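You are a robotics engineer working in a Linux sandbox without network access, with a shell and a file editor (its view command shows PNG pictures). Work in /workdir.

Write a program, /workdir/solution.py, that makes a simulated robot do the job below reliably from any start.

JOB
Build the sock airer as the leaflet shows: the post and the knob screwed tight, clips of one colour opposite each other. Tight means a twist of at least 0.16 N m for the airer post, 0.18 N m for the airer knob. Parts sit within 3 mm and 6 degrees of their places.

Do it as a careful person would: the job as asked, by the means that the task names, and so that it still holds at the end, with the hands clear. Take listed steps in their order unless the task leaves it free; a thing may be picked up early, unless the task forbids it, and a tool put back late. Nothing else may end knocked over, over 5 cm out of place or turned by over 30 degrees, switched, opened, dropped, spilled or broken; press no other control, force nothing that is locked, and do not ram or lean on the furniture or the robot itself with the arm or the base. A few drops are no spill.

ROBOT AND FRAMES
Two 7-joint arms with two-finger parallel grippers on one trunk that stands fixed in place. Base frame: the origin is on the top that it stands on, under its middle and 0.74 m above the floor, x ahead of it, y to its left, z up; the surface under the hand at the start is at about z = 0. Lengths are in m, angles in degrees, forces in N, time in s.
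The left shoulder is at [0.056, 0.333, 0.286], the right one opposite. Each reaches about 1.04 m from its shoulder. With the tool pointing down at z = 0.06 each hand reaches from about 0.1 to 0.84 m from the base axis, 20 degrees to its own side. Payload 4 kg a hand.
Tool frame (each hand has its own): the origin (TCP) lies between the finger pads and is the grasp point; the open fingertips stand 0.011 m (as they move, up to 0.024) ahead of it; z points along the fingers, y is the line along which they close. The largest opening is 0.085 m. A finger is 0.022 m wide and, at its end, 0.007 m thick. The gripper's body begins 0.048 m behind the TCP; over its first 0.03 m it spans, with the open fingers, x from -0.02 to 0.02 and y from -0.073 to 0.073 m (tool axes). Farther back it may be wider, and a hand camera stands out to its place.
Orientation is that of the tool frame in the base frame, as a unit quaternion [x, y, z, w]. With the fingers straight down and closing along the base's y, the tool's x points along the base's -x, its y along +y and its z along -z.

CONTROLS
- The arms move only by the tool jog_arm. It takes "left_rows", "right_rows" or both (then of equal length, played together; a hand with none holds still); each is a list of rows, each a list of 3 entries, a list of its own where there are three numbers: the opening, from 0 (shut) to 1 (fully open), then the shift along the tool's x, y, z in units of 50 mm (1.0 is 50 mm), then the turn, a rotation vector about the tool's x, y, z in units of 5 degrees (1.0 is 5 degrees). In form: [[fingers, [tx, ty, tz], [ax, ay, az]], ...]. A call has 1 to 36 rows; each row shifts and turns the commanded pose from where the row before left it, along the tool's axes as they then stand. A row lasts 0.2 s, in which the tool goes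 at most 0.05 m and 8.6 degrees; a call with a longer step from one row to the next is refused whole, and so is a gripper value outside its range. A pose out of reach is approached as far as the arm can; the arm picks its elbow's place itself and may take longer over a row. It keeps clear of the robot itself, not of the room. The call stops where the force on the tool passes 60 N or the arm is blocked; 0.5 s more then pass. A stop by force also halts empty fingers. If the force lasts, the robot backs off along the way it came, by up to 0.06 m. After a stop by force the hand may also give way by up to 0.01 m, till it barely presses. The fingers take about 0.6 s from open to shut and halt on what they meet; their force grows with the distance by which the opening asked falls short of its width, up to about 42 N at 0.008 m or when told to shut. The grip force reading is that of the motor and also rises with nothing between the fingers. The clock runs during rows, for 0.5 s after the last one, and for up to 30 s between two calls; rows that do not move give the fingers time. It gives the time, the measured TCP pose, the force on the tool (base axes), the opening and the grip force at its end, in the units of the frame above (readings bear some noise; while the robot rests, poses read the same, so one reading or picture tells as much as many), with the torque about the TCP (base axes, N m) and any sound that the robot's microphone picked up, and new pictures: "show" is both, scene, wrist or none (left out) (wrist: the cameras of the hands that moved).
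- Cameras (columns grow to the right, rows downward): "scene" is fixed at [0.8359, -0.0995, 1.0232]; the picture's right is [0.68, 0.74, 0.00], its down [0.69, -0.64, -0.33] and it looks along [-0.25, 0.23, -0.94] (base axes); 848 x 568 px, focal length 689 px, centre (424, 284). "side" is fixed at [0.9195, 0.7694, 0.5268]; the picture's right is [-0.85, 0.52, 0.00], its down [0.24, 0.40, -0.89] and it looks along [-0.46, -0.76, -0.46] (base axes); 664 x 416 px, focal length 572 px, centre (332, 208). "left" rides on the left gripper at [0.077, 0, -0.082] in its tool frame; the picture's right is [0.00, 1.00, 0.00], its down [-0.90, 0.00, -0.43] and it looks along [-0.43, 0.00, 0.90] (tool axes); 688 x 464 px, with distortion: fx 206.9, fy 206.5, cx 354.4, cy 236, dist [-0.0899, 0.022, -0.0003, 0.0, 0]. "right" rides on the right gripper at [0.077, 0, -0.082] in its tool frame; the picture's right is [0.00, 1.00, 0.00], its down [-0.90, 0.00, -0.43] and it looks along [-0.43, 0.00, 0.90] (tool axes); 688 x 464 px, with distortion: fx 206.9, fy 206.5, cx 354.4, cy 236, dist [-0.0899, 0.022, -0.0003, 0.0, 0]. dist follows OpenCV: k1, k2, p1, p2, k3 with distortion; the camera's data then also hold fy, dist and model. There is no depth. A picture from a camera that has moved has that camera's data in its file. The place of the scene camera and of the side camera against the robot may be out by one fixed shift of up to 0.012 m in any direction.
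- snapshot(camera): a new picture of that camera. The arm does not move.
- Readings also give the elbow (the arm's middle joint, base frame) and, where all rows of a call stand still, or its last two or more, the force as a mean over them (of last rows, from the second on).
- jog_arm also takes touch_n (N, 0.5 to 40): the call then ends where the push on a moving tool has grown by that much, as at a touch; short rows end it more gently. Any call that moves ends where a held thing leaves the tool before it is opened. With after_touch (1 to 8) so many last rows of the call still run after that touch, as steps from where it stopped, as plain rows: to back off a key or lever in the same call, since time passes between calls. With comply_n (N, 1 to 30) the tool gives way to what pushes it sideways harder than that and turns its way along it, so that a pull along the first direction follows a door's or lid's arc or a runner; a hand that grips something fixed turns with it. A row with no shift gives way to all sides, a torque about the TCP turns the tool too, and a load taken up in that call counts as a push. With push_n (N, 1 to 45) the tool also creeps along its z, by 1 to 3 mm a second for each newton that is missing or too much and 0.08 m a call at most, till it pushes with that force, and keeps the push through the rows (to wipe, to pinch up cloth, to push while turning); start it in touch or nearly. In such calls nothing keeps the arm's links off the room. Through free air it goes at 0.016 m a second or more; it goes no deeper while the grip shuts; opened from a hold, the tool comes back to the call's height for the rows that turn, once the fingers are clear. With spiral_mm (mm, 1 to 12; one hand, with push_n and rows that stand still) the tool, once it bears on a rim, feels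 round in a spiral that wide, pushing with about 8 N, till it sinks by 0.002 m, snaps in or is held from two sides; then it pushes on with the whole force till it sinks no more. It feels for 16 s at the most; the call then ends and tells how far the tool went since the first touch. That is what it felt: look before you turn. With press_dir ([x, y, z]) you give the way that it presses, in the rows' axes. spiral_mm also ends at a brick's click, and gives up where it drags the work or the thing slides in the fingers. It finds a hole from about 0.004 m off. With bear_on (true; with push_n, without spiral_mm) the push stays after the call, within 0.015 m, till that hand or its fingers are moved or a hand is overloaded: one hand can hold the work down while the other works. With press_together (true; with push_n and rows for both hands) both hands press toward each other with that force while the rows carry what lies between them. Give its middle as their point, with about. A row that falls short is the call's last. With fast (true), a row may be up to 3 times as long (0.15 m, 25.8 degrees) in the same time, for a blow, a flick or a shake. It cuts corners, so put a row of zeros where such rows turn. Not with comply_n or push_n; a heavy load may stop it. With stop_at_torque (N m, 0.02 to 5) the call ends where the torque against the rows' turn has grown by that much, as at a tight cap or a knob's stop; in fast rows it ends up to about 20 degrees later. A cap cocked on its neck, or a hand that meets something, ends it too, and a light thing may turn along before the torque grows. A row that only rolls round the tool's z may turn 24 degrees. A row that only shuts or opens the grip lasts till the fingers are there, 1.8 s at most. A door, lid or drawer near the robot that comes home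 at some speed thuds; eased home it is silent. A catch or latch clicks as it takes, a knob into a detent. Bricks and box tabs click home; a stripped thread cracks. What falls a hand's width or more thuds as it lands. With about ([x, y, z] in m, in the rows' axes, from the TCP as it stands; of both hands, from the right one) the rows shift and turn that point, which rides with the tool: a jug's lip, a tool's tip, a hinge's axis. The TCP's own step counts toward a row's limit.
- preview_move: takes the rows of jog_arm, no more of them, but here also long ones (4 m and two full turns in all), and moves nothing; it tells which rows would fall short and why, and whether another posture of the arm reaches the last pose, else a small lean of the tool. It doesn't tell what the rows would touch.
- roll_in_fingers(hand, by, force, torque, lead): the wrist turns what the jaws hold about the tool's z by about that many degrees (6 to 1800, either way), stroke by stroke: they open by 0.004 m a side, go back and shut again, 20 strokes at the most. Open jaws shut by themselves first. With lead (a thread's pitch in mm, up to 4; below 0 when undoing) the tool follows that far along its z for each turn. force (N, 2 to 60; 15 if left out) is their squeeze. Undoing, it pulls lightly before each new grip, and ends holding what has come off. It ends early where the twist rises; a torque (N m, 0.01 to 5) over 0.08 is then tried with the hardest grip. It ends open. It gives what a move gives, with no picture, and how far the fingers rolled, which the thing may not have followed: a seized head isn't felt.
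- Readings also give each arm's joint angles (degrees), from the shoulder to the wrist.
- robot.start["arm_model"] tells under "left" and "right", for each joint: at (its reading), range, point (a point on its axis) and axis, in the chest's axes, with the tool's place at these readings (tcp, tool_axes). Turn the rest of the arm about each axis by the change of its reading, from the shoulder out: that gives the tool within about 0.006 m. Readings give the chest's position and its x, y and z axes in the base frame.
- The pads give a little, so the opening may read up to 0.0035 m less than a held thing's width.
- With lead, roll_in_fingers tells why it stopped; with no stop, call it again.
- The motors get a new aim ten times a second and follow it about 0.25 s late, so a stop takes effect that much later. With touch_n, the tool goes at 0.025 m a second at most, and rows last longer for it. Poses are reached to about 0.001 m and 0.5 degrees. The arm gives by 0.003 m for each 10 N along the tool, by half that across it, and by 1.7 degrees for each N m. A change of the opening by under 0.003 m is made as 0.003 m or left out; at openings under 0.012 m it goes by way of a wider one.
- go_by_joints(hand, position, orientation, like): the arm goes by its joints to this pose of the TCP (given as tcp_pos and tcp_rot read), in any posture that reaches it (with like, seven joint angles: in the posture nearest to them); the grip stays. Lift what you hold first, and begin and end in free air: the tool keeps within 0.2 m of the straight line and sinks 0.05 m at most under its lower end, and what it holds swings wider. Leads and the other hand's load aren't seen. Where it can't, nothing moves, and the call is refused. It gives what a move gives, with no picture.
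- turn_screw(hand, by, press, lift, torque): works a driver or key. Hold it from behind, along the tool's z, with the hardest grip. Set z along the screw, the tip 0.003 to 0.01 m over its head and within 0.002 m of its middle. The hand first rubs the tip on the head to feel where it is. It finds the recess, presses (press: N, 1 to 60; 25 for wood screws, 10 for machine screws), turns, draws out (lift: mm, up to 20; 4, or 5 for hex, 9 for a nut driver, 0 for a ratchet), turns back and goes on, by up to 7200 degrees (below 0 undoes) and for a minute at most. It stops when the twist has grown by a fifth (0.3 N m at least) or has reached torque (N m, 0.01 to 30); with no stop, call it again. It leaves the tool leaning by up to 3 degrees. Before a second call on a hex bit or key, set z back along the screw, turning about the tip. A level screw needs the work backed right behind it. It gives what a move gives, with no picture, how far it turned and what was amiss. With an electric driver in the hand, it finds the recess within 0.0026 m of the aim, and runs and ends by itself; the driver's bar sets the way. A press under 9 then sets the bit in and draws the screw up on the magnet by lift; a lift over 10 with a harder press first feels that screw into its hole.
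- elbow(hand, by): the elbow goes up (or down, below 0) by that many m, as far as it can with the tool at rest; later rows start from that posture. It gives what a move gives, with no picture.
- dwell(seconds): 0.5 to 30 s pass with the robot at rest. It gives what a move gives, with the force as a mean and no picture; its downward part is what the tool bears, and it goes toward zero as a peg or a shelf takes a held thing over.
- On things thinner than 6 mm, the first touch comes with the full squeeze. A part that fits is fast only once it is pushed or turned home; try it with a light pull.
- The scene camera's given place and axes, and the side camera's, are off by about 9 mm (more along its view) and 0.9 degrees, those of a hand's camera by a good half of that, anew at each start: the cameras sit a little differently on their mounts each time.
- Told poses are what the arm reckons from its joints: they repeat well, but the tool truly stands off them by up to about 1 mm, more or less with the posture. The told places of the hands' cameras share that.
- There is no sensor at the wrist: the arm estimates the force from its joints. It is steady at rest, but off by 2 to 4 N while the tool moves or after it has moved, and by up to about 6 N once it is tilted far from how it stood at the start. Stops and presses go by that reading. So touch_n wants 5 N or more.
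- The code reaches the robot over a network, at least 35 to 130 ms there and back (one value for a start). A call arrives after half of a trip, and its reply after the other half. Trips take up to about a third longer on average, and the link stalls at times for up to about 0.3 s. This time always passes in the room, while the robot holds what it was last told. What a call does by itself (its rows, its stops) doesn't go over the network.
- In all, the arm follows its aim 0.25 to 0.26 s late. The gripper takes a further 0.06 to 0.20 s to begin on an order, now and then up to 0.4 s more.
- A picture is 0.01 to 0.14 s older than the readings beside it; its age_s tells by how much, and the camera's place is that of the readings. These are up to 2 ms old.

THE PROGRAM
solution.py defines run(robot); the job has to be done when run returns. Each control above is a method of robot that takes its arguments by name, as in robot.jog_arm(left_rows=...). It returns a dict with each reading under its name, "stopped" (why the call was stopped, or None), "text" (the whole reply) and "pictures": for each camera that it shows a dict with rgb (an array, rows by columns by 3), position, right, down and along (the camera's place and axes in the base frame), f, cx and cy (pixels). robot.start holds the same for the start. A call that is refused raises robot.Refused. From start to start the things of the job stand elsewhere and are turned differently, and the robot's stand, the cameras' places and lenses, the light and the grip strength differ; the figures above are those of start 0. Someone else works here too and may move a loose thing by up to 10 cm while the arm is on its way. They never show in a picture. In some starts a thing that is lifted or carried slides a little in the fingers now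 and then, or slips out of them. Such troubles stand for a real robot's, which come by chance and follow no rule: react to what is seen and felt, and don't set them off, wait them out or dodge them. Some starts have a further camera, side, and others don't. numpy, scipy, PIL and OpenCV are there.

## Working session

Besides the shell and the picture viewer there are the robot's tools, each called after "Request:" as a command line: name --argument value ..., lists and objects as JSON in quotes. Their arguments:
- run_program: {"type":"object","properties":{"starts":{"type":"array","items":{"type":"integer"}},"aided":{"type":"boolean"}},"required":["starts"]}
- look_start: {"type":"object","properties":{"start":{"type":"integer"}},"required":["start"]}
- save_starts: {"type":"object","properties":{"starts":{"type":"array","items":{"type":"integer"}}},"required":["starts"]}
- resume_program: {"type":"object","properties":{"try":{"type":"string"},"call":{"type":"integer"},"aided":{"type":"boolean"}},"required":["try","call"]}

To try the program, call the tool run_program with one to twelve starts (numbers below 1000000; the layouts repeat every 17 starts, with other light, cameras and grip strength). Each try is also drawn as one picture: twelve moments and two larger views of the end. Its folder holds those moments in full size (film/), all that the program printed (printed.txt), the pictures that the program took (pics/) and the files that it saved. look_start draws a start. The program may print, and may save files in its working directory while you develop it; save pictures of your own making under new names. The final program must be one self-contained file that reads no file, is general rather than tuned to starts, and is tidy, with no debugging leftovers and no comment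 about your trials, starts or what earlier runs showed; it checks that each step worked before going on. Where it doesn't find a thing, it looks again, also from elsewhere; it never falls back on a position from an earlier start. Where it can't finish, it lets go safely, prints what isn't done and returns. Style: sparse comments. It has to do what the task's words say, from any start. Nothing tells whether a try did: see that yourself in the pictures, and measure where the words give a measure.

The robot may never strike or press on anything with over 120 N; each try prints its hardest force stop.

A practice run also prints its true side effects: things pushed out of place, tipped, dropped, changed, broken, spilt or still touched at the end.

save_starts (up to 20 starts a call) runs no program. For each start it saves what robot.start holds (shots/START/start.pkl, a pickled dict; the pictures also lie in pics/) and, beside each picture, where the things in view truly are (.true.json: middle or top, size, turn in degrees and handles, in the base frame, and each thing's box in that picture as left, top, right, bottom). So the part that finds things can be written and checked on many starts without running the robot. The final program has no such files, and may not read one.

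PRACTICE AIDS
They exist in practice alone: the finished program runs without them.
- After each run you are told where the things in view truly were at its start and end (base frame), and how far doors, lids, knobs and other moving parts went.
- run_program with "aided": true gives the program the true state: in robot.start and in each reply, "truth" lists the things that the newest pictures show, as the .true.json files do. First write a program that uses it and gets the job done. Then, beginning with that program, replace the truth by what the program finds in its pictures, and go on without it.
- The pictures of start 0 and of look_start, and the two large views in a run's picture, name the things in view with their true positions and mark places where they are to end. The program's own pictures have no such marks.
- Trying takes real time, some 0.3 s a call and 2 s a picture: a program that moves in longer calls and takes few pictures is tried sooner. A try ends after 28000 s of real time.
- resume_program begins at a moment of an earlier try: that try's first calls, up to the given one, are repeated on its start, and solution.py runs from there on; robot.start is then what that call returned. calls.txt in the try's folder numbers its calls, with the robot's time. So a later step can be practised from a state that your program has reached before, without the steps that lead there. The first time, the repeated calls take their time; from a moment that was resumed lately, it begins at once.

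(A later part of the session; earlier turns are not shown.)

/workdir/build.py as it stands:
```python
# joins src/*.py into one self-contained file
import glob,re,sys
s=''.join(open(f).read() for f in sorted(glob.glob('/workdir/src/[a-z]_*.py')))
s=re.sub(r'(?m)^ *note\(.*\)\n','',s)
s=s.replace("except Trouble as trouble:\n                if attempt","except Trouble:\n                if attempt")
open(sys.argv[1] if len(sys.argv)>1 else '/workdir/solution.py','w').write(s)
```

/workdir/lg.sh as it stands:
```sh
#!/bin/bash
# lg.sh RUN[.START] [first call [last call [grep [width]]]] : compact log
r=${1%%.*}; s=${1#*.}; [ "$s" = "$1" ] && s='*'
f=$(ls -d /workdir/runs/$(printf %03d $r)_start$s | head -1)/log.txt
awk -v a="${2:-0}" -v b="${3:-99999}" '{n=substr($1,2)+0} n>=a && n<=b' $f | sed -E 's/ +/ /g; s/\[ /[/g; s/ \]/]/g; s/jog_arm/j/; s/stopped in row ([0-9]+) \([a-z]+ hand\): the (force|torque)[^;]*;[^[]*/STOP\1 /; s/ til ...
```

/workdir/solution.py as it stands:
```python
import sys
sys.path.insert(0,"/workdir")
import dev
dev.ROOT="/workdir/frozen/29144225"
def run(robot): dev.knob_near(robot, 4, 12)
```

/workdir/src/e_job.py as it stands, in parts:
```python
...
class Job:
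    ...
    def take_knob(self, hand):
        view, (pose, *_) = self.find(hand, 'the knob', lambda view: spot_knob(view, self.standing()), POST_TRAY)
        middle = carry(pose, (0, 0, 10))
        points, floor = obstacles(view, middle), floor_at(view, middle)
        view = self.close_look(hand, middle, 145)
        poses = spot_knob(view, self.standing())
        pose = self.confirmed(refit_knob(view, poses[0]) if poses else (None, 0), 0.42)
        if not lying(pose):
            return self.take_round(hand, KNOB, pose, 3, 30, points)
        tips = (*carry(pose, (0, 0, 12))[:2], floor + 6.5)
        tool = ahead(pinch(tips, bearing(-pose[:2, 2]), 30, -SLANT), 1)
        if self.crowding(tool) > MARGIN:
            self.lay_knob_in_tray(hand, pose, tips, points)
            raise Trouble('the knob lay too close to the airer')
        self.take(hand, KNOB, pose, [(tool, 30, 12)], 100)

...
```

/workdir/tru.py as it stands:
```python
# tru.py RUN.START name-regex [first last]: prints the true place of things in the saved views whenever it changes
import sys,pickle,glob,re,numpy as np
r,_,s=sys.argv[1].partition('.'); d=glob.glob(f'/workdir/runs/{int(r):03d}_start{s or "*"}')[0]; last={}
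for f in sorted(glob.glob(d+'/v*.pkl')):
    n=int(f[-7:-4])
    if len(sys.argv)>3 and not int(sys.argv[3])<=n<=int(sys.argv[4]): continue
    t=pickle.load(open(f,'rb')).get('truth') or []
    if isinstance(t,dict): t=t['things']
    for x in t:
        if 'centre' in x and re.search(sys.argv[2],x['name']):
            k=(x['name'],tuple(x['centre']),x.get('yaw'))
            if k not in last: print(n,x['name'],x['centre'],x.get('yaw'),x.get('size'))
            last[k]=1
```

Request:
run_program --starts '[103,105,109,110,114,116,118,127]' --aided true

```text
start 103: the program ran to its end; ended at 1365 s after 730 calls; force stops 0; side effects: none; picture: runs/056_start103/film.png
truly, at the start (base frame, m): airer foot middle [0.462, -0.037, 0.021], turned -161.0 degrees; airer hub middle [0.466, -0.299, 0.014], turned 88.0 degrees; airer arm middle [0.606, 0.176, 0.07], turned 89.0 degrees; orange sock clip middle [0.607, 0.278, 0.047], turned 89.0 degrees; airer arm middle [0.55, 0.177, 0.07], turned 89.0 degrees; blue sock clip middle [0.495, 0.28, 0.047], turned 89.0 degrees; airer arm middle [0.494, 0.178, 0.07], turned 89.0 degrees; orange sock clip middle [0.551, 0.279, 0.047], turned 89.0 degrees; airer arm middle [0.438, 0.179, 0.07], turned 89.0 degrees; blue sock clip middle [0.439, 0.281, 0.047], turned 89.0 degrees; lock disc middle [0.555, -0.305, 0.009], turned 65.0 degrees; airer post middle [0.476, -0.433, 0.019], turned -20.0 degrees; airer knob middle [0.593, -0.373, 0.019], turned -122.0 degrees; airer arm tray middle [0.522, 0.219, 0.037], turned 89.0 degrees; sock airer leaflet middle [0.214, 0.023, 0.133], turned 95.0 degrees
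truly, at the end (base frame, m): airer foot middle [0.461, -0.036, 0.021], turned -168.0 degrees; airer hub middle [0.461, -0.037, 0.128], turned 92.0 degrees; airer arm middle [0.459, 0.028, 0.134], turned 92.0 degrees; orange sock clip middle [0.608, 0.278, 0.047], turned 89.0 degrees; airer arm middle [0.396, -0.039, 0.134], turned -178.0 degrees; blue sock clip middle [0.496, 0.28, 0.047], turned 89.0 degrees; airer arm middle [0.463, -0.101, 0.134], turned -88.0 degrees; orange sock clip middle [0.552, 0.279, 0.047], turned 89.0 degrees; airer arm middle [0.526, -0.035, 0.134], turned 2.0 degrees; blue sock clip middle [0.44, 0.281, 0.047], turned 89.0 degrees; lock disc middle [0.461, -0.037, 0.153], turned 98.0 degrees; airer post middle [0.461, -0.036, 0.1], turned -89.0 degrees; airer knob middle [0.461, -0.036, 0.177], turned -76.0 degrees; sock airer leaflet middle [0.214, 0.023, 0.133], turned 95.0 degrees; airer arm tray middle [0.523, 0.219, 0.037], turned 89.0 degrees; blue pyjama top middle [0.496, 0.729, 0.035], its own corners (two of the hem, then the upper outer ends) [[0.472, 0.789, 0.001], [0.519, 0.738, 0.001], [0.485, 0.623, 0.001], [0.457, 0.704, 0.001]], the middle of its top edge [0.475, 0.713, 0.077], 17% lying open

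start 105: the program ran to its end; ended at 1181 s after 683 calls; force stops 0; side effects: none; picture: runs/056_start105/film.png
truly, at the start (base frame, m): airer foot middle [0.469, -0.014, 0.021], turned -152.0 degrees; airer hub middle [0.467, -0.287, 0.014], turned 117.0 degrees; airer arm middle [0.608, 0.184, 0.07], turned 90.0 degrees; orange sock clip middle [0.608, 0.285, 0.047], turned 90.0 degrees; airer arm middle [0.552, 0.184, 0.07], turned 90.0 degrees; blue sock clip middle [0.496, 0.285, 0.047], turned 90.0 degrees; airer arm middle [0.496, 0.184, 0.07], turned 90.0 degrees; orange sock clip middle [0.552, 0.285, 0.047], turned 90.0 degrees; airer arm middle [0.44, 0.184, 0.07], turned 90.0 degrees; blue sock clip middle [0.44, 0.285, 0.047], turned 90.0 degrees; lock disc middle [0.597, -0.267, 0.009], turned 175.0 degrees; airer post middle [0.48, -0.404, 0.019], turned 156.0 degrees; airer knob middle [0.595, -0.35, 0.019], turned -124.0 degrees; airer arm tray middle [0.524, 0.225, 0.037], turned 90.0 degrees; sock airer leaflet middle [0.216, 0.008, 0.133], turned 83.0 degrees
truly, at the end (base frame, m): airer foot middle [0.469, -0.015, 0.021], turned -156.0 degrees; airer hub middle [0.469, -0.014, 0.128], turned -175.0 degrees; airer arm middle [0.463, 0.05, 0.132], turned 95.0 degrees; orange sock clip middle [0.608, 0.285, 0.047], turned 90.0 degrees; airer arm middle [0.404, -0.02, 0.132], turned -175.0 degrees; blue sock clip middle [0.496, 0.285, 0.047], turned 90.0 degrees; airer arm middle [0.475, -0.078, 0.132], turned -85.0 degrees; orange sock clip middle [0.552, 0.285, 0.047], turned 90.0 degrees; airer arm middle [0.533, -0.008, 0.132], turned 5.0 degrees; blue sock clip middle [0.44, 0.285, 0.047], turned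 90.0 degrees; lock disc middle [0.47, -0.014, 0.154], turned -144.0 degrees; airer post middle [0.469, -0.015, 0.1], turned -65.0 degrees; airer knob middle [0.486, -0.109, 0.015], turned -5.0 degrees; airer post tray middle [0.527, -0.328, 0.009], turned 82.0 degrees; blue pyjama top middle [0.496, 0.729, 0.035], its own corners (two of the hem, then the upper outer ends) [[0.472, 0.789, 0.001], [0.519, 0.738, 0.001], [0.485, 0.623, 0.001], [0.457, 0.704, 0.001]], the middle of its top edge [0.475, 0.713, 0.077], 17% lying open; airer arm tray middle [0.524, 0.225, 0.037], turned 90.0 degrees
[683 t1181 p120] FAIL Trouble('a part lies too close to the airer') ['File "/workdir/dev.p

start 109: the program ran to its end; ended at 1298 s after 726 calls; force stops 0; side effects: none; picture: runs/056_start109/film.png
truly, at the start (base frame, m): airer foot middle [0.488, 0.015, 0.021], turned 64.0 degrees; airer hub middle [0.481, -0.253, 0.014], turned 66.0 degrees; airer arm middle [0.593, 0.223, 0.07], turned 80.0 degrees; orange sock clip middle [0.61, 0.323, 0.047], turned 80.0 degrees; airer arm middle [0.538, 0.232, 0.07], turned 80.0 degrees; blue sock clip middle [0.5, 0.342, 0.047], turned 80.0 degrees; airer arm middle [0.483, 0.242, 0.07], turned 80.0 degrees; orange sock clip middle [0.555, 0.332, 0.047], turned 80.0 degrees; airer arm middle [0.428, 0.251, 0.07], turned 80.0 degrees; blue sock clip middle [0.445, 0.351, 0.047], turned 80.0 degrees; lock disc middle [0.597, -0.243, 0.009], turned 96.0 degrees; airer post middle [0.449, -0.325, 0.076], turned 90.0 degrees; airer knob middle [0.577, -0.301, 0.019], turned 101.0 degrees; airer post tray middle [0.524, -0.275, 0.009], turned 90.0 degrees; sock airer leaflet middle [0.205, -0.011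, 0.133], turned 78.0 degrees; airer arm tray middle [0.518, 0.278, 0.037], turned 80.0 degrees
truly, at the end (base frame, m): airer foot middle [0.487, 0.015, 0.021], turned 59.0 degrees; airer hub middle [0.487, 0.015, 0.128], turned 96.0 degrees; airer arm middle [0.479, 0.08, 0.134], turned 97.0 degrees; orange sock clip middle [0.611, 0.323, 0.047], turned 80.0 degrees; airer arm middle [0.423, 0.008, 0.134], turned -173.0 degrees; blue sock clip middle [0.5, 0.342, 0.047], turned 80.0 degrees; airer arm middle [0.494, -0.049, 0.134], turned -84.0 degrees; orange sock clip middle [0.556, 0.332, 0.047], turned 80.0 degrees; airer arm middle [0.551, 0.023, 0.134], turned 7.0 degrees; blue sock clip middle [0.445, 0.351, 0.047], turned 80.0 degrees; lock disc middle [0.487, 0.016, 0.153], turned 132.0 degrees; airer post middle [0.487, 0.015, 0.1], turned 130.0 degrees; airer knob middle [0.487, 0.015, 0.177], turned -51.0 degrees; sock airer leaflet middle [0.205, -0.011, 0.133], turned 78.0 degrees; airer arm tray middle [0.518, 0.278, 0.037], turned 80.0 degrees; airer post tray middle [0.524, -0.275, 0.009], turned 90.0 degrees

start 110: the program ran to its end; ended at 1310 s after 702 calls; force stops 0; side effects: none; picture: runs/056_start110/film.png
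truly, at the start (base frame, m): airer foot middle [0.477, -0.005, 0.021], turned -97.0 degrees; airer hub middle [0.466, -0.261, 0.014], turned 94.0 degrees; airer arm middle [0.59, 0.219, 0.07], turned 80.0 degrees; orange sock clip middle [0.607, 0.319, 0.047], turned 80.0 degrees; airer arm middle [0.534, 0.229, 0.07], turned 80.0 degrees; blue sock clip middle [0.497, 0.338, 0.047], turned 80.0 degrees; airer arm middle [0.479, 0.239, 0.07], turned 80.0 degrees; orange sock clip middle [0.552, 0.329, 0.047], turned 80.0 degrees; airer arm middle [0.424, 0.248, 0.07], turned 80.0 degrees; blue sock clip middle [0.442, 0.348, 0.047], turned 80.0 degrees; lock disc middle [0.557, -0.243, 0.009], turned 116.0 degrees; airer post middle [0.504, -0.354, 0.019], turned 61.0 degrees; airer knob middle [0.609, -0.305, 0.019], turned 38.0 degrees; airer arm tray middle [0.514, 0.274, 0.037], turned 80.0 degrees; sock airer leaflet middle [0.214, -0.05, 0.133], turned 99.0 degrees; airer post tray middle [0.529, -0.306, 0.009], turned 94.0 degrees
truly, at the end (base frame, m): airer foot middle [0.477, -0.004, 0.021], turned -95.0 degrees; airer hub middle [0.477, -0.003, 0.128], turned 88.0 degrees; airer arm middle [0.48, 0.061, 0.134], turned 88.0 degrees; orange sock clip middle [0.607, 0.319, 0.047], turned 80.0 degrees; airer arm middle [0.412, -0.001, 0.134], turned 178.0 degrees; blue sock clip middle [0.497, 0.338, 0.047], turned 80.0 degrees; airer arm middle [0.474, -0.068, 0.134], turned -92.0 degrees; orange sock clip middle [0.552, 0.329, 0.047], turned 80.0 degrees; airer arm middle [0.542, -0.006, 0.134], turned -2.0 degrees; blue sock clip middle [0.442, 0.348, 0.047], turned 80.0 degrees; lock disc middle [0.477, -0.004, 0.153], turned 138.0 degrees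; airer post middle [0.477, -0.004, 0.1], turned -69.0 degrees; airer knob middle [0.477, -0.004, 0.177], turned 0.0 degrees; sock airer leaflet middle [0.214, -0.05, 0.133], turned 99.0 degrees; airer arm tray middle [0.514, 0.274, 0.037], turned 80.0 degrees; airer post tray middle [0.529, -0.306, 0.009], turned 94.0 degrees

start 114: the program ran to its end; ended at 1414 s after 735 calls; force stops 0; side effects: none; picture: runs/056_start114/film.png
truly, at the start (base frame, m): airer foot middle [0.482, 0.066, 0.021], turned -65.0 degrees; airer hub middle [0.481, -0.137, 0.014], turned 91.0 degrees; airer arm middle [0.606, 0.31, 0.07], turned 90.0 degrees; orange sock clip middle [0.606, 0.411, 0.047], turned 90.0 degrees; airer arm middle [0.55, 0.31, 0.07], turned 90.0 degrees; blue sock clip middle [0.494, 0.411, 0.047], turned 90.0 degrees; airer arm middle [0.494, 0.31, 0.07], turned 90.0 degrees; orange sock clip middle [0.55, 0.411, 0.047], turned 90.0 degrees; airer arm middle [0.438, 0.31, 0.07], turned 90.0 degrees; blue sock clip middle [0.438, 0.411, 0.047], turned 90.0 degrees; lock disc middle [0.575, -0.134, 0.009], turned 56.0 degrees; airer post middle [0.512, -0.243, 0.019], turned 11.0 degrees; airer knob middle [0.6, -0.211, 0.019], turned 34.0 degrees; sock airer leaflet middle [0.222, -0.007, 0.133], turned 73.0 degrees; airer arm tray middle [0.522, 0.351, 0.037], turned 90.0 degrees; airer post tray middle [0.542, -0.186, 0.009], turned 91.0 degrees
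truly, at the end (base frame, m): airer foot middle [0.482, 0.066, 0.021], turned -68.0 degrees; airer hub middle [0.482, 0.066, 0.128], turned 106.0 degrees; airer arm middle [0.465, 0.129, 0.134], turned 105.0 degrees; orange sock clip middle [0.606, 0.411, 0.047], turned 90.0 degrees; airer arm middle [0.42, 0.048, 0.134], turned -165.0 degrees; blue sock clip middle [0.494, 0.411, 0.047], turned 90.0 degrees; airer arm middle [0.499, 0.004, 0.134], turned -75.0 degrees; orange sock clip middle [0.55, 0.411, 0.047], turned 90.0 degrees; airer arm middle [0.545, 0.083, 0.134], turned 15.0 degrees; blue sock clip middle [0.438, 0.412, 0.047], turned 90.0 degrees; lock disc middle [0.481, 0.066, 0.153], turned 87.0 degrees; airer post middle [0.482, 0.066, 0.1], turned -73.0 degrees; airer knob middle [0.482, 0.066, 0.177], turned -17.0 degrees; sock airer leaflet middle [0.222, -0.007, 0.133], turned 73.0 degrees; airer arm tray middle [0.521, 0.351, 0.037], turned 90.0 degrees; airer post tray middle [0.542, -0.185, 0.009], turned 91.0 degrees

start 116: the program ran to its end; ended at 1351 s after 739 calls; force stops 0; side effects: none; picture: runs/056_start116/film.png
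truly, at the start (base frame, m): airer foot middle [0.474, -0.12, 0.021], turned 176.0 degrees; airer hub middle [0.464, -0.325, 0.014], turned 90.0 degrees; airer arm middle [0.62, 0.141, 0.07], turned 96.0 degrees; orange sock clip middle [0.609, 0.242, 0.047], turned 96.0 degrees; airer arm middle [0.565, 0.135, 0.07], turned 96.0 degrees; blue sock clip middle [0.498, 0.229, 0.047], turned 96.0 degrees; airer arm middle [0.509, 0.129, 0.07], turned 96.0 degrees; orange sock clip middle [0.553, 0.236, 0.047], turned 96.0 degrees; airer arm middle [0.453, 0.123, 0.07], turned 96.0 degrees; blue sock clip middle [0.442, 0.223, 0.047], turned 96.0 degrees; lock disc middle [0.559, -0.325, 0.009], turned -30.0 degrees; airer post middle [0.481, -0.43, 0.019], turned 11.0 degrees; airer knob middle [0.583, -0.439, 0.019], turned 82.0 degrees; airer arm tray middle [0.532, 0.173, 0.037], turned 96.0 degrees; sock airer leaflet middle [0.232, -0.061, 0.133], turned 100.0 degrees; airer post tray middle [0.524, -0.375, 0.009], turned 90.0 degrees
truly, at the end (base frame, m): airer foot middle [0.474, -0.12, 0.021], turned 176.0 degrees; airer hub middle [0.474, -0.121, 0.128], turned 88.0 degrees; airer arm middle [0.478, -0.056, 0.134], turned 86.0 degrees; orange sock clip middle [0.609, 0.242, 0.047], turned 96.0 degrees; airer arm middle [0.41, -0.117, 0.134], turned 177.0 degrees; blue sock clip middle [0.498, 0.23, 0.047], turned 96.0 degrees; airer arm middle [0.472, -0.186, 0.134], turned -92.0 degrees; orange sock clip middle [0.553, 0.236, 0.047], turned 96.0 degrees; airer arm middle [0.539, -0.124, 0.134], turned -3.0 degrees; blue sock clip middle [0.442, 0.223, 0.047], turned 96.0 degrees; lock disc middle [0.474, -0.12, 0.153], turned -30.0 degrees; airer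 post middle [0.474, -0.12, 0.1], turned -69.0 degrees; airer knob middle [0.474, -0.12, 0.177], turned -26.0 degrees; sock airer leaflet middle [0.218, -0.063, 0.133], turned 97.0 degrees; blue pyjama top middle [0.496, 0.679, 0.035], its own corners (two of the hem, then the upper outer ends) [[0.472, 0.739, 0.001], [0.519, 0.688, 0.001], [0.485, 0.573, 0.001], [0.457, 0.654, 0.001]], the middle of its top edge [0.474, 0.663, 0.077], 17% lying open; airer post tray middle [0.524, -0.375, 0.009], turned 90.0 degrees

start 118: the program ran to its end; ended at 1430 s after 753 calls; force stops 0; side effects: none; picture: runs/056_start118/film.png
truly, at the start (base frame, m): airer foot middle [0.49, 0.07, 0.021], turned -45.0 degrees; airer hub middle [0.445, -0.15, 0.014], turned 41.0 degrees; airer arm middle [0.603, 0.318, 0.07], turned 87.0 degrees; orange sock clip middle [0.608, 0.419, 0.047], turned 87.0 degrees; airer arm middle [0.547, 0.321, 0.07], turned 87.0 degrees; blue sock clip middle [0.496, 0.425, 0.047], turned 87.0 degrees; airer arm middle [0.491, 0.324, 0.07], turned 87.0 degrees; orange sock clip middle [0.552, 0.422, 0.047], turned 87.0 degrees; airer arm middle [0.435, 0.327, 0.07], turned 87.0 degrees; blue sock clip middle [0.44, 0.428, 0.047], turned 87.0 degrees; lock disc middle [0.584, -0.125, 0.009], turned 90.0 degrees; airer post middle [0.472, -0.244, 0.019], turned 4.0 degrees; airer knob middle [0.579, -0.212, 0.019], turned -101.0 degrees; airer arm tray middle [0.521, 0.364, 0.037], turned 87.0 degrees; airer post tray middle [0.524, -0.175, 0.009], turned 90.0 degrees; thread tape reel middle [0.138, -0.457, 0.023], turned 90.0 degrees
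truly, at the end (base frame, m): airer foot middle [0.49, 0.07, 0.021], turned -45.0 degrees; airer hub middle [0.49, 0.069, 0.128], turned 103.0 degrees; airer arm middle [0.475, 0.132, 0.134], turned 103.0 degrees; orange sock clip middle [0.608, 0.419, 0.047], turned 87.0 degrees; airer arm middle [0.427, 0.055, 0.134], turned -167.0 degrees; blue sock clip middle [0.496, 0.425, 0.047], turned 87.0 degrees; airer arm middle [0.504, 0.006, 0.134], turned -77.0 degrees; orange sock clip middle [0.552, 0.422, 0.047], turned 87.0 degrees; airer arm middle [0.553, 0.084, 0.134], turned 13.0 degrees; blue sock clip middle [0.44, 0.428, 0.047], turned 87.0 degrees; lock disc middle [0.49, 0.07, 0.153], turned 129.0 degrees; airer post middle [0.49, 0.07, 0.1], turned -67.0 degrees; airer knob middle [0.49, 0.07, 0.177], turned -83.0 degrees; sock airer leaflet middle [0.235, 0.064, 0.133], turned 93.0 degrees; airer arm tray middle [0.521, 0.364, 0.037], turned 87.0 degrees; airer post tray middle [0.524, -0.175, 0.009], turned 90.0 degrees

start 127: the program ran to its end; ended at 1422 s after 762 calls; force stops 0; side effects: none; picture: runs/056_start127/film.png
truly, at the start (base frame, m): airer foot middle [0.477, -0.005, 0.021], turned -97.0 degrees; airer hub middle [0.466, -0.261, 0.014], turned 94.0 degrees; airer arm middle [0.59, 0.219, 0.07], turned 80.0 degrees; orange sock clip middle [0.607, 0.319, 0.047], turned 80.0 degrees; airer arm middle [0.534, 0.229, 0.07], turned 80.0 degrees; blue sock clip middle [0.497, 0.338, 0.047], turned 80.0 degrees; airer arm middle [0.479, 0.239, 0.07], turned 80.0 degrees; orange sock clip middle [0.552, 0.329, 0.047], turned 80.0 degrees; airer arm middle [0.424, 0.248, 0.07], turned 80.0 degrees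; blue sock clip middle [0.442, 0.348, 0.047], turned 80.0 degrees; lock disc middle [0.557, -0.243, 0.009], turned 116.0 degrees; airer post middle [0.504, -0.354, 0.019], turned 61.0 degrees; airer knob middle [0.609, -0.305, 0.019], turned 38.0 degrees; airer arm tray middle [0.514, 0.274, 0.037], turned 80.0 degrees; sock airer leaflet middle [0.214, -0.05, 0.133], turned 99.0 degrees; airer post tray middle [0.529, -0.306, 0.009], turned 94.0 degrees
truly, at the end (base frame, m): airer foot middle [0.476, -0.003, 0.021], turned -95.0 degrees; airer hub middle [0.476, -0.004, 0.128], turned 89.0 degrees; airer arm middle [0.478, 0.061, 0.134], turned 89.0 degrees; orange sock clip middle [0.607, 0.319, 0.047], turned 80.0 degrees; airer arm middle [0.412, -0.003, 0.134], turned 179.0 degrees; blue sock clip middle [0.497, 0.338, 0.047], turned 80.0 degrees; airer arm middle [0.475, -0.069, 0.134], turned -91.0 degrees; orange sock clip middle [0.552, 0.329, 0.047], turned 80.0 degrees; airer arm middle [0.541, -0.005, 0.134], turned -1.0 degrees; blue sock clip middle [0.442, 0.348, 0.047], turned 80.0 degrees; lock disc middle [0.476, -0.004, 0.153], turned 141.0 degrees; airer post middle [0.476, -0.003, 0.1], turned -78.0 degrees; airer knob middle [0.476, -0.003, 0.177], turned -55.0 degrees; sock airer leaflet middle [0.214, -0.05, 0.133], turned 99.0 degrees; airer arm tray middle [0.514, 0.274, 0.037], turned 80.0 degrees; airer post tray middle [0.529, -0.306, 0.009], turned 94.0 degrees
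```

```bash
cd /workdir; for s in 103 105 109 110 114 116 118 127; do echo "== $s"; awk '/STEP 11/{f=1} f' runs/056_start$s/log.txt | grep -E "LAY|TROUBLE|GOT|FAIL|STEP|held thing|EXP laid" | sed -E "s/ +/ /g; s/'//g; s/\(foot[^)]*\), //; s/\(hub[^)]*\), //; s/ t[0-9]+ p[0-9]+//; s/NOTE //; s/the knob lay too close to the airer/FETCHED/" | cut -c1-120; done
```

```text
== 103
[353] STEP 11
[361] LAY [127. -35.] loop 96 grip 0 -15
[382] EXP laid [(knob, [0.59, -0.061, 0.015], -174.0), (leaflet, [0.214, 0.023, 0.133], 95.0)]
[408] TROUBLE FETCHED
[428] GOT [ 526. -338. 34.]
[446] LAY [ 67. -110.] loop 109 grip 0 -15
[467] EXP laid [(knob, [0.529, -0.14, 0.015], 18.0), (leaflet, [0.214, 0.023, 0.133], 95.0)]
[493] TROUBLE FETCHED
[513] GOT [ 529. -338. 33.]
[531] LAY [ 97. -112.] loop 126 grip 0 0
[552] EXP laid [(knob, [0.555, -0.143, 0.015], 36.0), (leaflet, [0.214, 0.023, 0.133], 95.0)]
[578] TROUBLE FETCHED
[598] GOT [ 526. -344. 33.]
[616] LAY [122. -56.] loop 150 grip 0 -15
[637] EXP laid [(knob, [0.576, -0.09, 0.015], -119.0), (leaflet, [0.214, 0.023, 0.133], 95.0)]
[637] STEP 11 setting the knob
[663] TROUBLE FETCHED
[717] STEP 12 screwing the knob down
== 105
[352] STEP 11
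[360] LAY [ -86. -144.] loop 40 grip 180 15
[381] EXP laid [(knob, [0.39, -0.154, 0.015], 130.0), (leaflet, [0.216, 0.008, 0.133], 83.0)]
[407] TROUBLE FETCHED
[427] GOT [ 541. -324. 32.]
[445] LAY [ 72. -140.] loop 100 grip 0 -15
[466] EXP laid [(knob, [0.544, -0.147, 0.015], -170.0), (leaflet, [0.216, 0.008, 0.133], 83.0)]
[492] TROUBLE FETCHED
[512] GOT [ 530. -316. 33.]
[530] LAY [100. -63.] loop 149 grip 0 -15
[551] EXP laid [(knob, [0.571, -0.076, 0.015], -120.0), (leaflet, [0.216, 0.008, 0.133], 83.0)]
[577] TROUBLE FETCHED
[597] GOT [ 526. -317. 33.]
[615] LAY [ 86. -78.] loop 166 grip 0 -15
[636] EXP laid [(knob, [0.551, -0.089, 0.015], -104.0), (leaflet, [0.216, 0.008, 0.133], 83.0)]
[636] STEP 11 setting the knob
[648] TROUBLE the fingers find no room beside the part
[653] TROUBLE a part lies too close to the airer
[658] TROUBLE a part lies too close to the airer
[663] TROUBLE a part lies too close to the airer
[668] TROUBLE a part lies too close to the airer
[673] TROUBLE a part lies too close to the airer
[678] TROUBLE a part lies too close to the airer
[683] TROUBLE a part lies too close to the airer
[683] FAIL Trouble(a part lies too close to the airer) [File "/workdir/dev.py", line 75, in main, ile "/workdir/dev.py",
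== 109
[349] STEP 11
[357] LAY [-97. -96.] loop 37 grip 180 15
[378] EXP laid [(knob, [0.396, -0.075, 0.015], -53.0), (leaflet, [0.205, -0.011, 0.133], 78.0)]
[404] TROUBLE FETCHED
[424] GOT [ 539. -273. 33.]
[442] LAY [105. -73.] loop 93 grip 0 0
[463] EXP laid [(knob, [0.592, -0.052, 0.015], 3.0), (leaflet, [0.205, -0.011, 0.133], 78.0)]
[489] TROUBLE FETCHED
[509] GOT [ 526. -269. 33.]
[527] LAY [ 117. -106.] loop 167 grip 0 0
[548] EXP laid [(knob, [0.596, -0.09, 0.015], 77.0), (leaflet, [0.205, -0.011, 0.133], 78.0)]
[574] TROUBLE FETCHED
[594] GOT [ 521. -270. 33.]
[612] LAY [104. -78.] loop 75 grip 0 0
[633] EXP laid [(knob, [0.594, -0.054, 0.015], -15.0), (leaflet, [0.205, -0.011, 0.133], 78.0)]
[633] STEP 11 setting the knob
[659] TROUBLE FETCHED
[713] STEP 12 screwing the knob down
== 110
[358] STEP 11
[366] LAY [131. -90.] loop 146 grip 0 0
[387] EXP laid [(knob, [0.602, -0.088, 0.015], 56.0), (leaflet, [0.214, -0.05, 0.133], 99.0)]
[413] TROUBLE FETCHED
[433] GOT [ 528. -300. 34.]
[451] LAY [ 119. -138.] loop 156 grip 0 0
[472] EXP laid [(knob, [0.59, -0.139, 0.015], 66.0), (leaflet, [0.214, -0.05, 0.133], 99.0)]
[498] TROUBLE FETCHED
[509] TROUBLE a part is not where it was
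[529] GOT [ 626. -289. 32.]
[547] LAY [ -86. -102.] loop -69 grip 180 15
[568] EXP laid [(knob, [0.4, -0.109, 0.015], -159.0), (leaflet, [0.214, -0.05, 0.133], 99.0)]
[594] TROUBLE FETCHED
[614] GOT [ 532. -315. 34.]
[632] LAY [113. -65.] loop 123 grip 0 0
[653] EXP laid [(knob, [0.61, -0.091, 0.019], -18.0), (leaflet, [0.214, -0.05, 0.133], 99.0)]
[653] STEP 11 setting the knob
[689] STEP 12 screwing the knob down
== 114
[356] STEP 11
[364] LAY [109. -74.] loop 101 grip 0 15
[385] EXP laid [(knob, [0.59, -0.001, 0.015], 10.0), (leaflet, [0.222, -0.007, 0.133], 73.0)]
[411] TROUBLE FETCHED
[431] GOT [ 541. -186. 33.]
[449] LAY [113. -83.] loop -146 grip 0 0
[470] EXP laid [(knob, [0.587, -0.021, 0.015], 124.0), (leaflet, [0.222, -0.007, 0.133], 73.0)]
[497] TROUBLE FETCHED
[517] GOT [ 539. -186. 33.]
[536] LAY [119. -51.] loop 64 grip 0 0
[557] EXP laid [(knob, [0.609, 0.019, 0.015], -26.0), (leaflet, [0.222, -0.007, 0.133], 73.0)]
[583] TROUBLE FETCHED
[603] GOT [ 550. -175. 32.]
[621] LAY [ 99. -61.] loop 78 grip 0 0
[642] EXP laid [(knob, [0.586, 0.012, 0.015], -12.0), (leaflet, [0.222, -0.007, 0.133], 73.0)]
[642] STEP 11 setting the knob
[668] TROUBLE FETCHED
[722] STEP 12 screwing the knob down
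== 116
[362] STEP 11
[370] LAY [-97. -66.] loop 27 grip 180 15
[391] EXP laid [(knob, [0.382, -0.182, 0.015], -63.0), (leaflet, [0.232, -0.062, 0.133], 100.0)]
[417] TROUBLE FETCHED
[437] GOT [ 535. -375. 34.]
[455] LAY [-85. -84.] loop 169 grip 180 0
[476] EXP laid [(knob, [0.38, -0.203, 0.015], 79.0), (leaflet, [0.218, -0.063, 0.133], 97.0)]
[502] TROUBLE FETCHED
[522] GOT [ 525. -370. 34.]
[540] LAY [111. -65.] loop 40 grip 180 15
[561] EXP laid [(knob, [0.591, -0.182, 0.015], -50.0), (leaflet, [0.218, -0.063, 0.133], 97.0)]
[587] TROUBLE FETCHED
[607] GOT [ 536. -371. 34.]
[625] LAY [ 81. -79.] loop 119 grip 0 -15
[646] EXP laid [(knob, [0.551, -0.192, 0.015], 28.0), (leaflet, [0.218, -0.063, 0.133], 97.0)]
[646] STEP 11 setting the knob
[672] TROUBLE FETCHED
[726] STEP 12 screwing the knob down
== 118
[364] STEP 11
[372] LAY [104. -38.] loop 157 grip 0 -15
[393] EXP laid [(knob, [0.587, 0.037, 0.015], -112.0), (leaflet, [0.235, 0.064, 0.133], 93.0)]
[419] TROUBLE FETCHED
[439] GOT [ 521. -164. 33.]
[457] LAY [101. -73.] loop 132 grip 0 -15
[478] EXP laid [(knob, [0.583, 0.002, 0.015], 42.0), (leaflet, [0.235, 0.064, 0.133], 93.0)]
[504] TROUBLE FETCHED
[524] GOT [ 522. -163. 33.]
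[542] LAY [119. -57.] loop 54 grip 180 15
[563] EXP laid [(knob, [0.614, 0.02, 0.015], -36.0), (leaflet, [0.235, 0.064, 0.133], 93.0)]
[589] TROUBLE FETCHED
[609] GOT [ 532. -165. 33.]
[627] LAY [-111. 25.] loop -96 grip 0 -15
[648] EXP laid [(knob, [0.38, 0.089, 0.015], -7.0), (leaflet, [0.235, 0.064, 0.133], 93.0)]
[648] STEP 11 setting the knob
[677] TROUBLE FETCHED
[740] STEP 12 screwing the knob down
== 127
[384] STEP 11
[392] LAY [117. -76.] loop 131 grip 0 0
[413] EXP laid [(knob, [0.59, -0.074, 0.015], 40.0), (leaflet, [0.214, -0.05, 0.133], 99.0)]
[439] TROUBLE FETCHED
[459] GOT [ 528. -297. 33.]
[477] LAY [ 128. -114.] loop 88 grip 0 0
[498] EXP laid [(knob, [0.604, -0.111, 0.015], -2.0), (leaflet, [0.214, -0.05, 0.133], 99.0)]
[524] TROUBLE FETCHED
[544] GOT [ 530. -296. 33.]
[562] LAY [ 63. -138.] loop 138 grip 0 0
[583] EXP laid [(knob, [0.535, -0.138, 0.015], 49.0), (leaflet, [0.214, -0.05, 0.133], 99.0)]
[609] TROUBLE FETCHED
[629] GOT [ 527. -298. 33.]
[647] LAY [ -81. -133.] loop 76 grip 0 -15
[668] EXP laid [(knob, [0.396, -0.129, 0.015], -15.0), (leaflet, [0.214, -0.05, 0.133], 99.0)]
[668] STEP 11 setting the knob
[694] TROUBLE FETCHED
[749] STEP 12 screwing the knob down
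```

```bash
cd /workdir && ./lg.sh 56.105 634 655 . 200; echo; ./lg.sh 56.110 490 530 'j |NOTE|KNOB' 170; echo; ./lg.sh 56.116 455 476 'j |NOTE|go_by|elbow' 170; python3 tru.py 56.105 'knob|post tray' 2>&1 | tail -12
```

```text
[634 t1125 p109] j r 6 [392.7 -15. 243.1] F [0.0, 0.0, -1.3] Tz -0.12 w 39.60 q [66 25 34 90 -15 70 -30] 
[636 t1126 p110] fit DISC [110] 0.96 [470.2 -14.49 149.5] hd 5.01 d [-0.54 0.08 0.8 0. 0. -0.]
[636 t1126 p110] EXP laid [('foot', [0.469, -0.015, 0.021], -156.0), ('hub', [0.469, -0.014, 0.128], -175.0), ('knob', [0.551, -0.089, 0.015], -104.0), ('leaflet', [0.216, 0.008, 0.133], 83.0)]
[636 t1126 p110] STEP 11 setting the knob
[637 t1129 p110] j r 9 [471.3 -285.8 242.3] F [-1.8, 0.7, -1.1] Tz 0.04 w 39.60 q [34 20 39 98 -14 66 16] 
[638 t1130 p110] j r 2 [471.3 -285.3 234.5] F [-1.3, -1.4, 0.1] Tz -0.01 w 39.60 q [34 21 39 99 -14 65 16] 
[641 t1135 p111] j r 13 [578.3 -152.4 233.6] F [-1.6, -1.0, -0.9] Tz -0.09 w 39.60 q [25 36 12 70 -7 75 92] 
[642 t1137 p111] j r 6 [577.9 -152.2 76.9] F [-1.4, -1.2, -0.7] Tz -0.14 w 39.60 q [24 46 10 83 -10 53 94] 
[644 t1138 p112] fit KNOB [112] 0.42 [491.04 -110.07 15.] tilt 90.00 hd 89.31 d [0. 0.96 -0.32 0.69 0. -0.]
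[645 t1140 p112] j r 6 [577.1 -151.4 234.8] F [-0.5, 0.5, -0.8] Tz -0.16 w 39.60 q [25 36 12 70 -7 75 92] 
[646 t1144 p112] j r 13 [469.9 -283.3 234.6] F [-0.6, 0.0, -1.9] Tz -0.09 w 39.60 q [35 20 39 100 -14 65 15] 
[648 t1145 p113] NOTE TROUBLE the fingers find no room beside the part
[651 t1149 p113] j r 2 [469.9 -285.5 234.6] F [-0.8, -0.4, -1.3] Tz -0.10 w 39.60 q [35 21 39 99 -14 65 15] 
[653 t1150 p114] NOTE TROUBLE a part lies too close to the airer

[490 t876 p92] j r 9 {'touch_n': 7} [597.6 -141.7 30.8] F [-1.2, 0.5, 1.6] Tz 0.23 w 42.40 q [34 54 28 80 -28 53 -24] 
[491 t878 p92] j r 2 [597.6 -141.7 30.7] F [-1.4, 0.4, 1.6] Tz 0.23 w 29.20 q [34 54 28 80 -28 53 -24] 
[492 t879 p92] j r 5 [598. -141.7 55.8] F [-1.1, 0.0, -0.1] Tz -0.05 w 29.20 q [34 52 28 79 -26 56 -24] 
[493 t882 p92] j r 8 [596.8 -141.8 305.8] F [-1.7, -0.5, 0.2] Tz 0.02 w 29.20 q [34 39 33 55 -20 91 -31] 
[494 t883 p92] j r 6 [529.4 -305. 305.3] F [-0.7, -0.5, -1.2] Tz 0.09 w 29.20 q [30 25 42 80 -17 81 -33] 
[495 t885 p92] j r 7 [530.2 -304.9 100.2] F [-0.8, 0.5, 0.1] Tz 0.06 w 29.20 q [26 39 35 100 -27 50 -24] 
[496 t893 p92] j r 35 {'touch_n': 6} [530.3 -304.9 34.6] F [-1.4, 0.0, 2.0] Tz 0.15 w 29.20 q [22 45 30 102 -32 42 -20] STOP35 
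[497 t894 p92] j r 2 [530.3 -304.9 34.6] F [-1.1, 0.1, 1.3] Tz 0.16 w 39.60 q [22 45 30 102 -32 42 -20] 
[498 t896 p92] j r 4 [530.8 -304.6 59.8] F [-0.9, -0.6, 0.2] Tz -0.09 w 39.60 q [24 42 32 101 -30 45 -22] 
[498 t896 p92] NOTE TROUBLE the knob lay too close to the airer
[501 t900 p92] j r 4 [530.3 -304.7 83.9] F [-1.5, 1.1, -1.0] Tz -0.05 w 39.60 q [24 40 33 100 -28 48 -23] 
[502 t901 p92] j r 5 [530.2 -304.7 235.2] F [-0.6, -0.2, -0.9] Tz 0.02 w 39.60 q [28 28 39 88 -18 70 -32] 
[503 t904 p92] j r 8 [472.1 -285.5 234.5] F [-2.3, 0.8, 0.6] Tz 0.09 w 39.60 q [26 19 27 99 -10 64 11] 
[506 t906 p93] j r 2 [474.8 -304.7 234.9] F [-1.4, 0.3, -0.1] Tz 0.00 w 39.60 q [25 20 29 98 -10 65 8] 
[507 t908 p93] j r 6 [474.8 -304.6 82.1] F [-1.9, 0.1, 0.4] Tz 0.11 w 39.60 q [20 34 24 111 -21 40 16] 
[509 t909 p94] NOTE TROUBLE a part is not where it was
[512 t913 p94] j r 4 [475.1 -304.8 107.2] F [-0.4, 0.2, -1.1] Tz -0.12 w 39.60 q [21 31 26 109 -19 44 15] 
[513 t915 p94] j r 5 [475. -305.3 235.1] F [-1.3, 1.1, -0.5] Tz 0.02 w 39.60 q [25 20 29 99 -10 64 7] 
[514 t916 p94] j r 2 [473.1 -286. 234.8] F [-0.8, -0.9, 0.2] Tz 0.15 w 39.60 q [26 19 27 99 -10 64 11] 
[517 t919 p95] j r 4 [566.6 -281.6 234.7] F [-2.4, 0.3, -0.4] Tz 0.07 w 39.60 q [22 32 29 80 -15 72 7] 
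[518 t921 p95] j r 6 [566.3 -281.5 82.1] F [-0.4, 0.4, 0.0] Tz 0.10 w 39.60 q [20 42 25 92 -21 50 12] 
[520 t922 p96] fit KNOB [96] 0.63 [619.66 -272.25 18.6] tilt 90.00 hd -65.05 d [0.4 -1.75 0.62 1.61 0. -0.]
[521 t924 p96] j r 2 [566.2 -281.5 82.3] F [-0.4, 0.5, 0.0] Tz 0.10 w 42.40 q [20 42 25 92 -21 50 12] 
[522 t925 p96] j r 2 [566.2 -281.9 100.] F [-0.2, 1.1, -0.4] Tz -0.06 w 42.40 q [21 41 25 91 -20 53 12] 
[523 t927 p96] j r 11 [627. -289.3 99.3] F [-1.6, 0.7, 0.2] Tz 0.11 w 42.40 q [13 54 34 69 -40 77 -40] 
[524 t929 p96] j r 3 [627.2 -288.9 60.9] F [-2.2, -0.9, -0.4] Tz 0.12 w 42.40 q [12 57 33 70 -42 73 -38] 
[526 t930 p97] fit KNOB [97] 0.82 [619.27 -271.95 18.6] tilt 90.00 hd -65.05 d [-0. -0.23 -0.44 0. 0. -0.]
[527 t933 p97] j r 10 {'touch_n': 7} [627.1 -289.9 32.4] F [-1.3, -0.5, -0.2] Tz 0.17 w 42.40 q [12 59 32 72 -43 70 -37] 
[528 t934 p97] j r 2 [627.1 -289.8 32.6] F [-1.3, -0.7, 0.2] Tz 0.18 w 29.60 q [12 59 32 72 -43 70 -37] 
[529 t936 p97] j r 5 [627.5 -289.8 57.7] F [-0.3, 0.1, -1.8] Tz 0.05 w 29.60 q [12 57 32 71 -42 72 -38] 
[529 t936 p97] NOTE GOT [626. -289. 32.]
[530 t938 p97] j r 8 [626.3 -290.4 304.7] F [-1.9, -0.4, -0.8] Tz -0.01 w 29.60 q [10 45 37 46 -37 104 -52] 

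[455 t791 p86] NOTE LAY [-85. -84.] loop 169 grip 180 0
[456 t792 p86] j r 2 [471.4 -378.3 82.] F [0.6, -1.0, 0.0] Tz 0.19 w 42.80 q [-19 34 -18 110 16 38 -8] 
[457 t793 p86] j r 2 [471.6 -378.8 99.4] F [0.0, -1.1, -0.7] Tz 0.12 w 42.80 q [-20 32 -18 109 14 41 -7] 
[458 t794 p86] j r 3 [531.5 -380.3 99.5] F [0.2, -1.3, -1.2] Tz 0.11 w 42.80 q [-18 38 -19 97 15 48 -8] 
[459 t795 p86] j r 2 [531.2 -381. 62.1] F [-0.2, 0.8, -0.1] Tz 0.15 w 42.80 q [-17 41 -17 99 16 42 -9] 
[462 t799 p87] j r 10 {'touch_n': 7} [531.6 -379.9 33.4] F [0.0, -1.1, 0.6] Tz 0.08 w 42.80 q [-16 44 -16 100 18 38 -10] 
[463 t801 p87] j r 2 [531.5 -379.8 33.5] F [0.2, -0.9, 0.9] Tz 0.13 w 29.70 q [-16 44 -16 100 17 38 -10] 
[464 t802 p87] j r 5 [532. -379.7 58.6] F [-0.9, -2.1, -2.2] Tz 0.02 w 29.70 q [-17 42 -16 99 16 42 -9] 
[465 t805 p87] j r 8 [530.6 -380.3 303.5] F [-0.2, -1.5, -1.5] Tz 0.10 w 29.70 q [-20 25 -22 77 9 80 -3] 
[466 t810 p87] j r 22 [386.4 -203. 303.4] F [0.6, -0.8, -0.7] Tz 0.13 w 29.70 q [-33 17 -69 99 17 76 129] 
[467 t812 p87] j r 7 [387. -203.2 97.9] F [-0.5, 0.4, -0.9] Tz 0.20 w 29.70 q [-14 34 -49 120 39 43 108] 
[468 t820 p87] j r 35 {'touch_n': 6} [387. -203.4 29.8] F [2.0, -1.4, 1.6] Tz 0.17 w 29.70 q [-6 42 -38 124 51 32 98] STOP35 
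[469 t822 p87] j r 2 [387. -203.4 29.7] F [1.9, -1.3, 1.2] Tz 0.17 w 39.60 q [-6 42 -38 124 51 32 98] 
[470 t823 p87] j r 4 [387.2 -202.9 54.4] F [1.2, -2.6, -1.0] Tz 0.03 w 39.60 q [-9 39 -42 123 47 36 102] 
[472 t825 p87] j r 4 [387.5 -203.3 79.] F [-0.9, -2.3, -1.5] Tz 0.06 w 39.60 q [-12 36 -46 121 42 40 106] 
[473 t827 p87] j r 6 [387.3 -202.8 234.7] F [-0.9, -1.2, -0.4] Tz 0.07 w 39.60 q [-28 22 -65 108 22 64 124] 
[474 t829 p87] j r 7 [511.5 -185.3 243.2] F [0.3, -1.6, -1.1] Tz 0.07 w 39.60 q [-9 32 -44 84 23 73 83] 
74 airer knob [0.39, -0.154, 0.015] 130.0 [0.03, 0.03, 0.039]
74 airer post tray [0.527, -0.329, 0.009] 82.0 [0.228, 0.268, 0.017]
79 airer knob [0.542, -0.325, 0.019] 105.0 [0.03, 0.03, 0.039]
82 airer knob [0.542, -0.324, 0.019] 105.0 [0.03, 0.03, 0.039]
86 airer knob [0.544, -0.147, 0.015] -170.0 [0.03, 0.03, 0.039]
91 airer knob [0.529, -0.314, 0.019] -180.0 [0.03, 0.03, 0.039]
94 airer knob [0.527, -0.314, 0.019] -180.0 [0.03, 0.03, 0.039]
98 airer knob [0.571, -0.076, 0.015] -120.0 [0.03, 0.03, 0.039]
103 airer knob [0.523, -0.314, 0.019] -150.0 [0.03, 0.03, 0.039]
106 airer knob [0.522, -0.317, 0.019] -149.0 [0.03, 0.03, 0.039]
110 airer knob [0.551, -0.089, 0.015] -104.0 [0.03, 0.03, 0.039]
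112 airer knob [0.486, -0.109, 0.015] -5.0 [0.03, 0.03, 0.039]
```

```bash
cd /workdir && python3 tru.py 56.105 'post tray' 2>&1 | head -5; ./lg.sh 56.105 352 382 'j |NOTE' 170 | head -16; ./lg.sh 56.105 0 352 'NOTE TROUBLE' 170; python3 tru.py 56.116 'leaflet' | head; sed -n '/def take_knob/,/def take_clip/p' src/e_job.py
```

```text
2 airer post tray [0.526, -0.326, 0.009] 83.0 [0.228, 0.268, 0.017]
67 airer post tray [0.527, -0.328, 0.009] 82.0 [0.228, 0.268, 0.017]
74 airer post tray [0.527, -0.329, 0.009] 82.0 [0.228, 0.268, 0.017]
[352 t638 p70] NOTE sits 0.81 0.22 0.97
[353 t640 p70] j r 7 [469.7 -285.2 262.9] F [-0.9, 0.3, -0.6] Tz -0.09 w 66.50 q [14 16 11 96 -3 68 4] 
[354 t641 p70] j r 2 [470. -284.9 235.2] F [-1.8, 0.2, 0.8] Tz -0.04 w 66.50 q [14 18 10 99 -4 63 4] 
[357 t644 p71] j r 4 [543.7 -346.3 235.1] F [-2.3, 0.8, 0.4] Tz 0.09 w 66.50 q [6 28 13 84 -6 69 8] 
[358 t646 p71] j r 6 [542.8 -346.2 81.1] F [-1.2, -0.3, -0.3] Tz 0.09 w 66.50 q [6 39 12 97 -11 46 11] 
[360 t647 p72] NOTE LAY [-86. -144.] loop 40 grip 180 15
[361 t649 p72] j r 2 [542.9 -346.2 81.4] F [-1.2, -0.3, -0.3] Tz 0.09 w 42.30 q [6 39 12 97 -11 46 11] 
[362 t650 p72] j r 2 [543. -345.4 99.1] F [-1.2, -0.7, -2.5] Tz -0.11 w 42.30 q [6 37 12 96 -10 48 11] 
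[363 t654 p72] j r 18 [605.4 -340.4 98.9] F [-1.6, -1.5, -1.5] Tz -0.10 w 42.30 q [29 57 52 72 -29 73 -105] 
[364 t656 p72] j r 3 [605.7 -340.4 60.1] F [-0.3, -1.1, -0.1] Tz -0.15 w 42.30 q [29 60 50 74 -30 69 -104] 
[367 t660 p73] j r 10 {'touch_n': 7} [606.3 -342.8 32.6] F [-1.3, -0.7, 0.6] Tz 0.20 w 42.30 q [28 63 48 74 -32 67 -104] 
[368 t661 p73] j r 2 [606. -342.7 32.2] F [-1.2, -0.7, 0.6] Tz 0.21 w 29.20 q [28 63 48 74 -32 66 -104] 
[369 t663 p73] j r 5 [606. -342.4 57.8] F [-0.8, -0.1, -2.0] Tz -0.23 w 29.20 q [28 60 49 74 -30 69 -104] 
[370 t665 p73] j r 8 [604.8 -344.3 304.5] F [0.4, 0.1, -2.3] Tz -0.18 w 29.20 q [25 47 55 50 -22 101 -106] 
[371 t670 p73] j r 21 [379.6 -162.6 304.6] F [-0.1, -0.8, -1.6] Tz -0.12 w 29.20 q [56 -3 31 112 -3 56 17] 
[372 t672 p73] j r 7 [379.6 -162.8 98.6] F [-0.1, 0.3, -0.3] Tz 0.08 w 29.20 q [38 20 18 134 -45 16 60] 
1 sock airer leaflet [0.232, -0.061, 0.133] 100.0 [0.42, 0.193, 0.265]
76 sock airer leaflet [0.232, -0.062, 0.133] 100.0 [0.42, 0.193, 0.265]
78 sock airer leaflet [0.218, -0.063, 0.133] 97.0 [0.42, 0.193, 0.265]
    def take_knob(self, hand):
        view, (pose, *_) = self.find(hand, 'the knob', lambda view: spot_knob(view, self.standing()), POST_TRAY)
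        middle = carry(pose, (0, 0, 10))
        points, floor = obstacles(view, middle), floor_at(view, middle)
        view = self.close_look(hand, middle, 145)
        poses = spot_knob(view, self.standing())
        pose = self.confirmed(refit_knob(view, poses[0]) if poses else (None, 0), 0.42)
        if not lying(pose):
            return self.take_round(hand, KNOB, pose, 3, 30, points)
        tips = (*carry(pose, (0, 0, 12))[:2], floor + 6.5)
        tool = ahead(pinch(tips, bearing(-pose[:2, 2]), 30, -SLANT), 1)
        if self.crowding(tool) > MARGIN:
            self.lay_knob_in_tray(hand, pose, tips, points)
            raise Trouble('the knob lay too close to the airer')
        self.take(hand, KNOB, pose, [(tool, 30, 12)], 100)

    def lay_knob_in_tray(self, hand, pose, tips, points):
        """Fetches a fallen knob away from the airer, by any grip that has room there."""
        middle = self.find(hand, 'the tray', trays, POST_TRAY)[1][0].mean(0)
        tools = [pinch(tips, bearing(pose[:2, 2]) + turn, 30, lean) for lean in (0, -SLANT, SLANT) for turn in (0, 180)]
        tools = [tool for tool in tools if abs(hand.wrist_roll(tool)) < 160 and not hand.overreach(tool)]
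        self.take(hand, KNOB, pose, [(tool, 30, 12) for tool in tools], CLEAR, points)
        turned = yaw(hand.easy_heading(middle) - heading_of(hand.source)) @ hand.source
        hand.source = frame((*middle, turned[2, 3]), turned[:3, :3])
        self.persist(hand.put_back)

    def take_clip(self, hand, colour, lean, turn):
```

```bash
cd /workdir && cp -r src src_v12 && python3 build.py && cp solution.py solution_057.py && awk 'length>120' solution.py; diff solution_054.py solution.py; grep -nE "note\(|open\(|import dev|truth" solution.py; python3 -m pyflakes solution.py 2>&1 | head
```

```text
1080,1081c1080,1095
<         tool = pinch((*carry(pose, (0, 0, 12))[:2], floor + 6.5), bearing(-pose[:2, 2]), 30, -SLANT)
<         self.take(hand, KNOB, pose, [(ahead(tool, 1), 30, 12)], 100)
---
>         tips = (*carry(pose, (0, 0, 12))[:2], floor + 6.5)
>         tool = ahead(pinch(tips, bearing(-pose[:2, 2]), 30, -SLANT), 1)
>         if self.crowding(tool) > MARGIN:
>             self.lay_knob_in_tray(hand, pose, tips, points)
>             raise Trouble('the knob lay too close to the airer')
>         self.take(hand, KNOB, pose, [(tool, 30, 12)], 100)
> 
>     def lay_knob_in_tray(self, hand, pose, tips, points):
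>         """Fetches a fallen knob away from the airer, by any grip that has room there."""
>         middle = self.find(hand, 'the tray', trays, POST_TRAY)[1][0].mean(0)
>         tools = [pinch(tips, bearing(pose[:2, 2]) + turn, 30, lean) for lean in (0, -SLANT, SLANT) for turn in (0, 180)]
>         tools = [tool for tool in tools if abs(hand.wrist_roll(tool)) < 160 and not hand.overreach(tool)]
>         self.take(hand, KNOB, pose, [(tool, 30, 12) for tool in tools], CLEAR, points)
>         turned = yaw(hand.easy_heading(middle) - heading_of(hand.source)) @ hand.source
>         hand.source = frame((*middle, turned[2, 3]), turned[:3, :3])
>         self.persist(hand.put_back)
python3.13: No module named pyflakes
```

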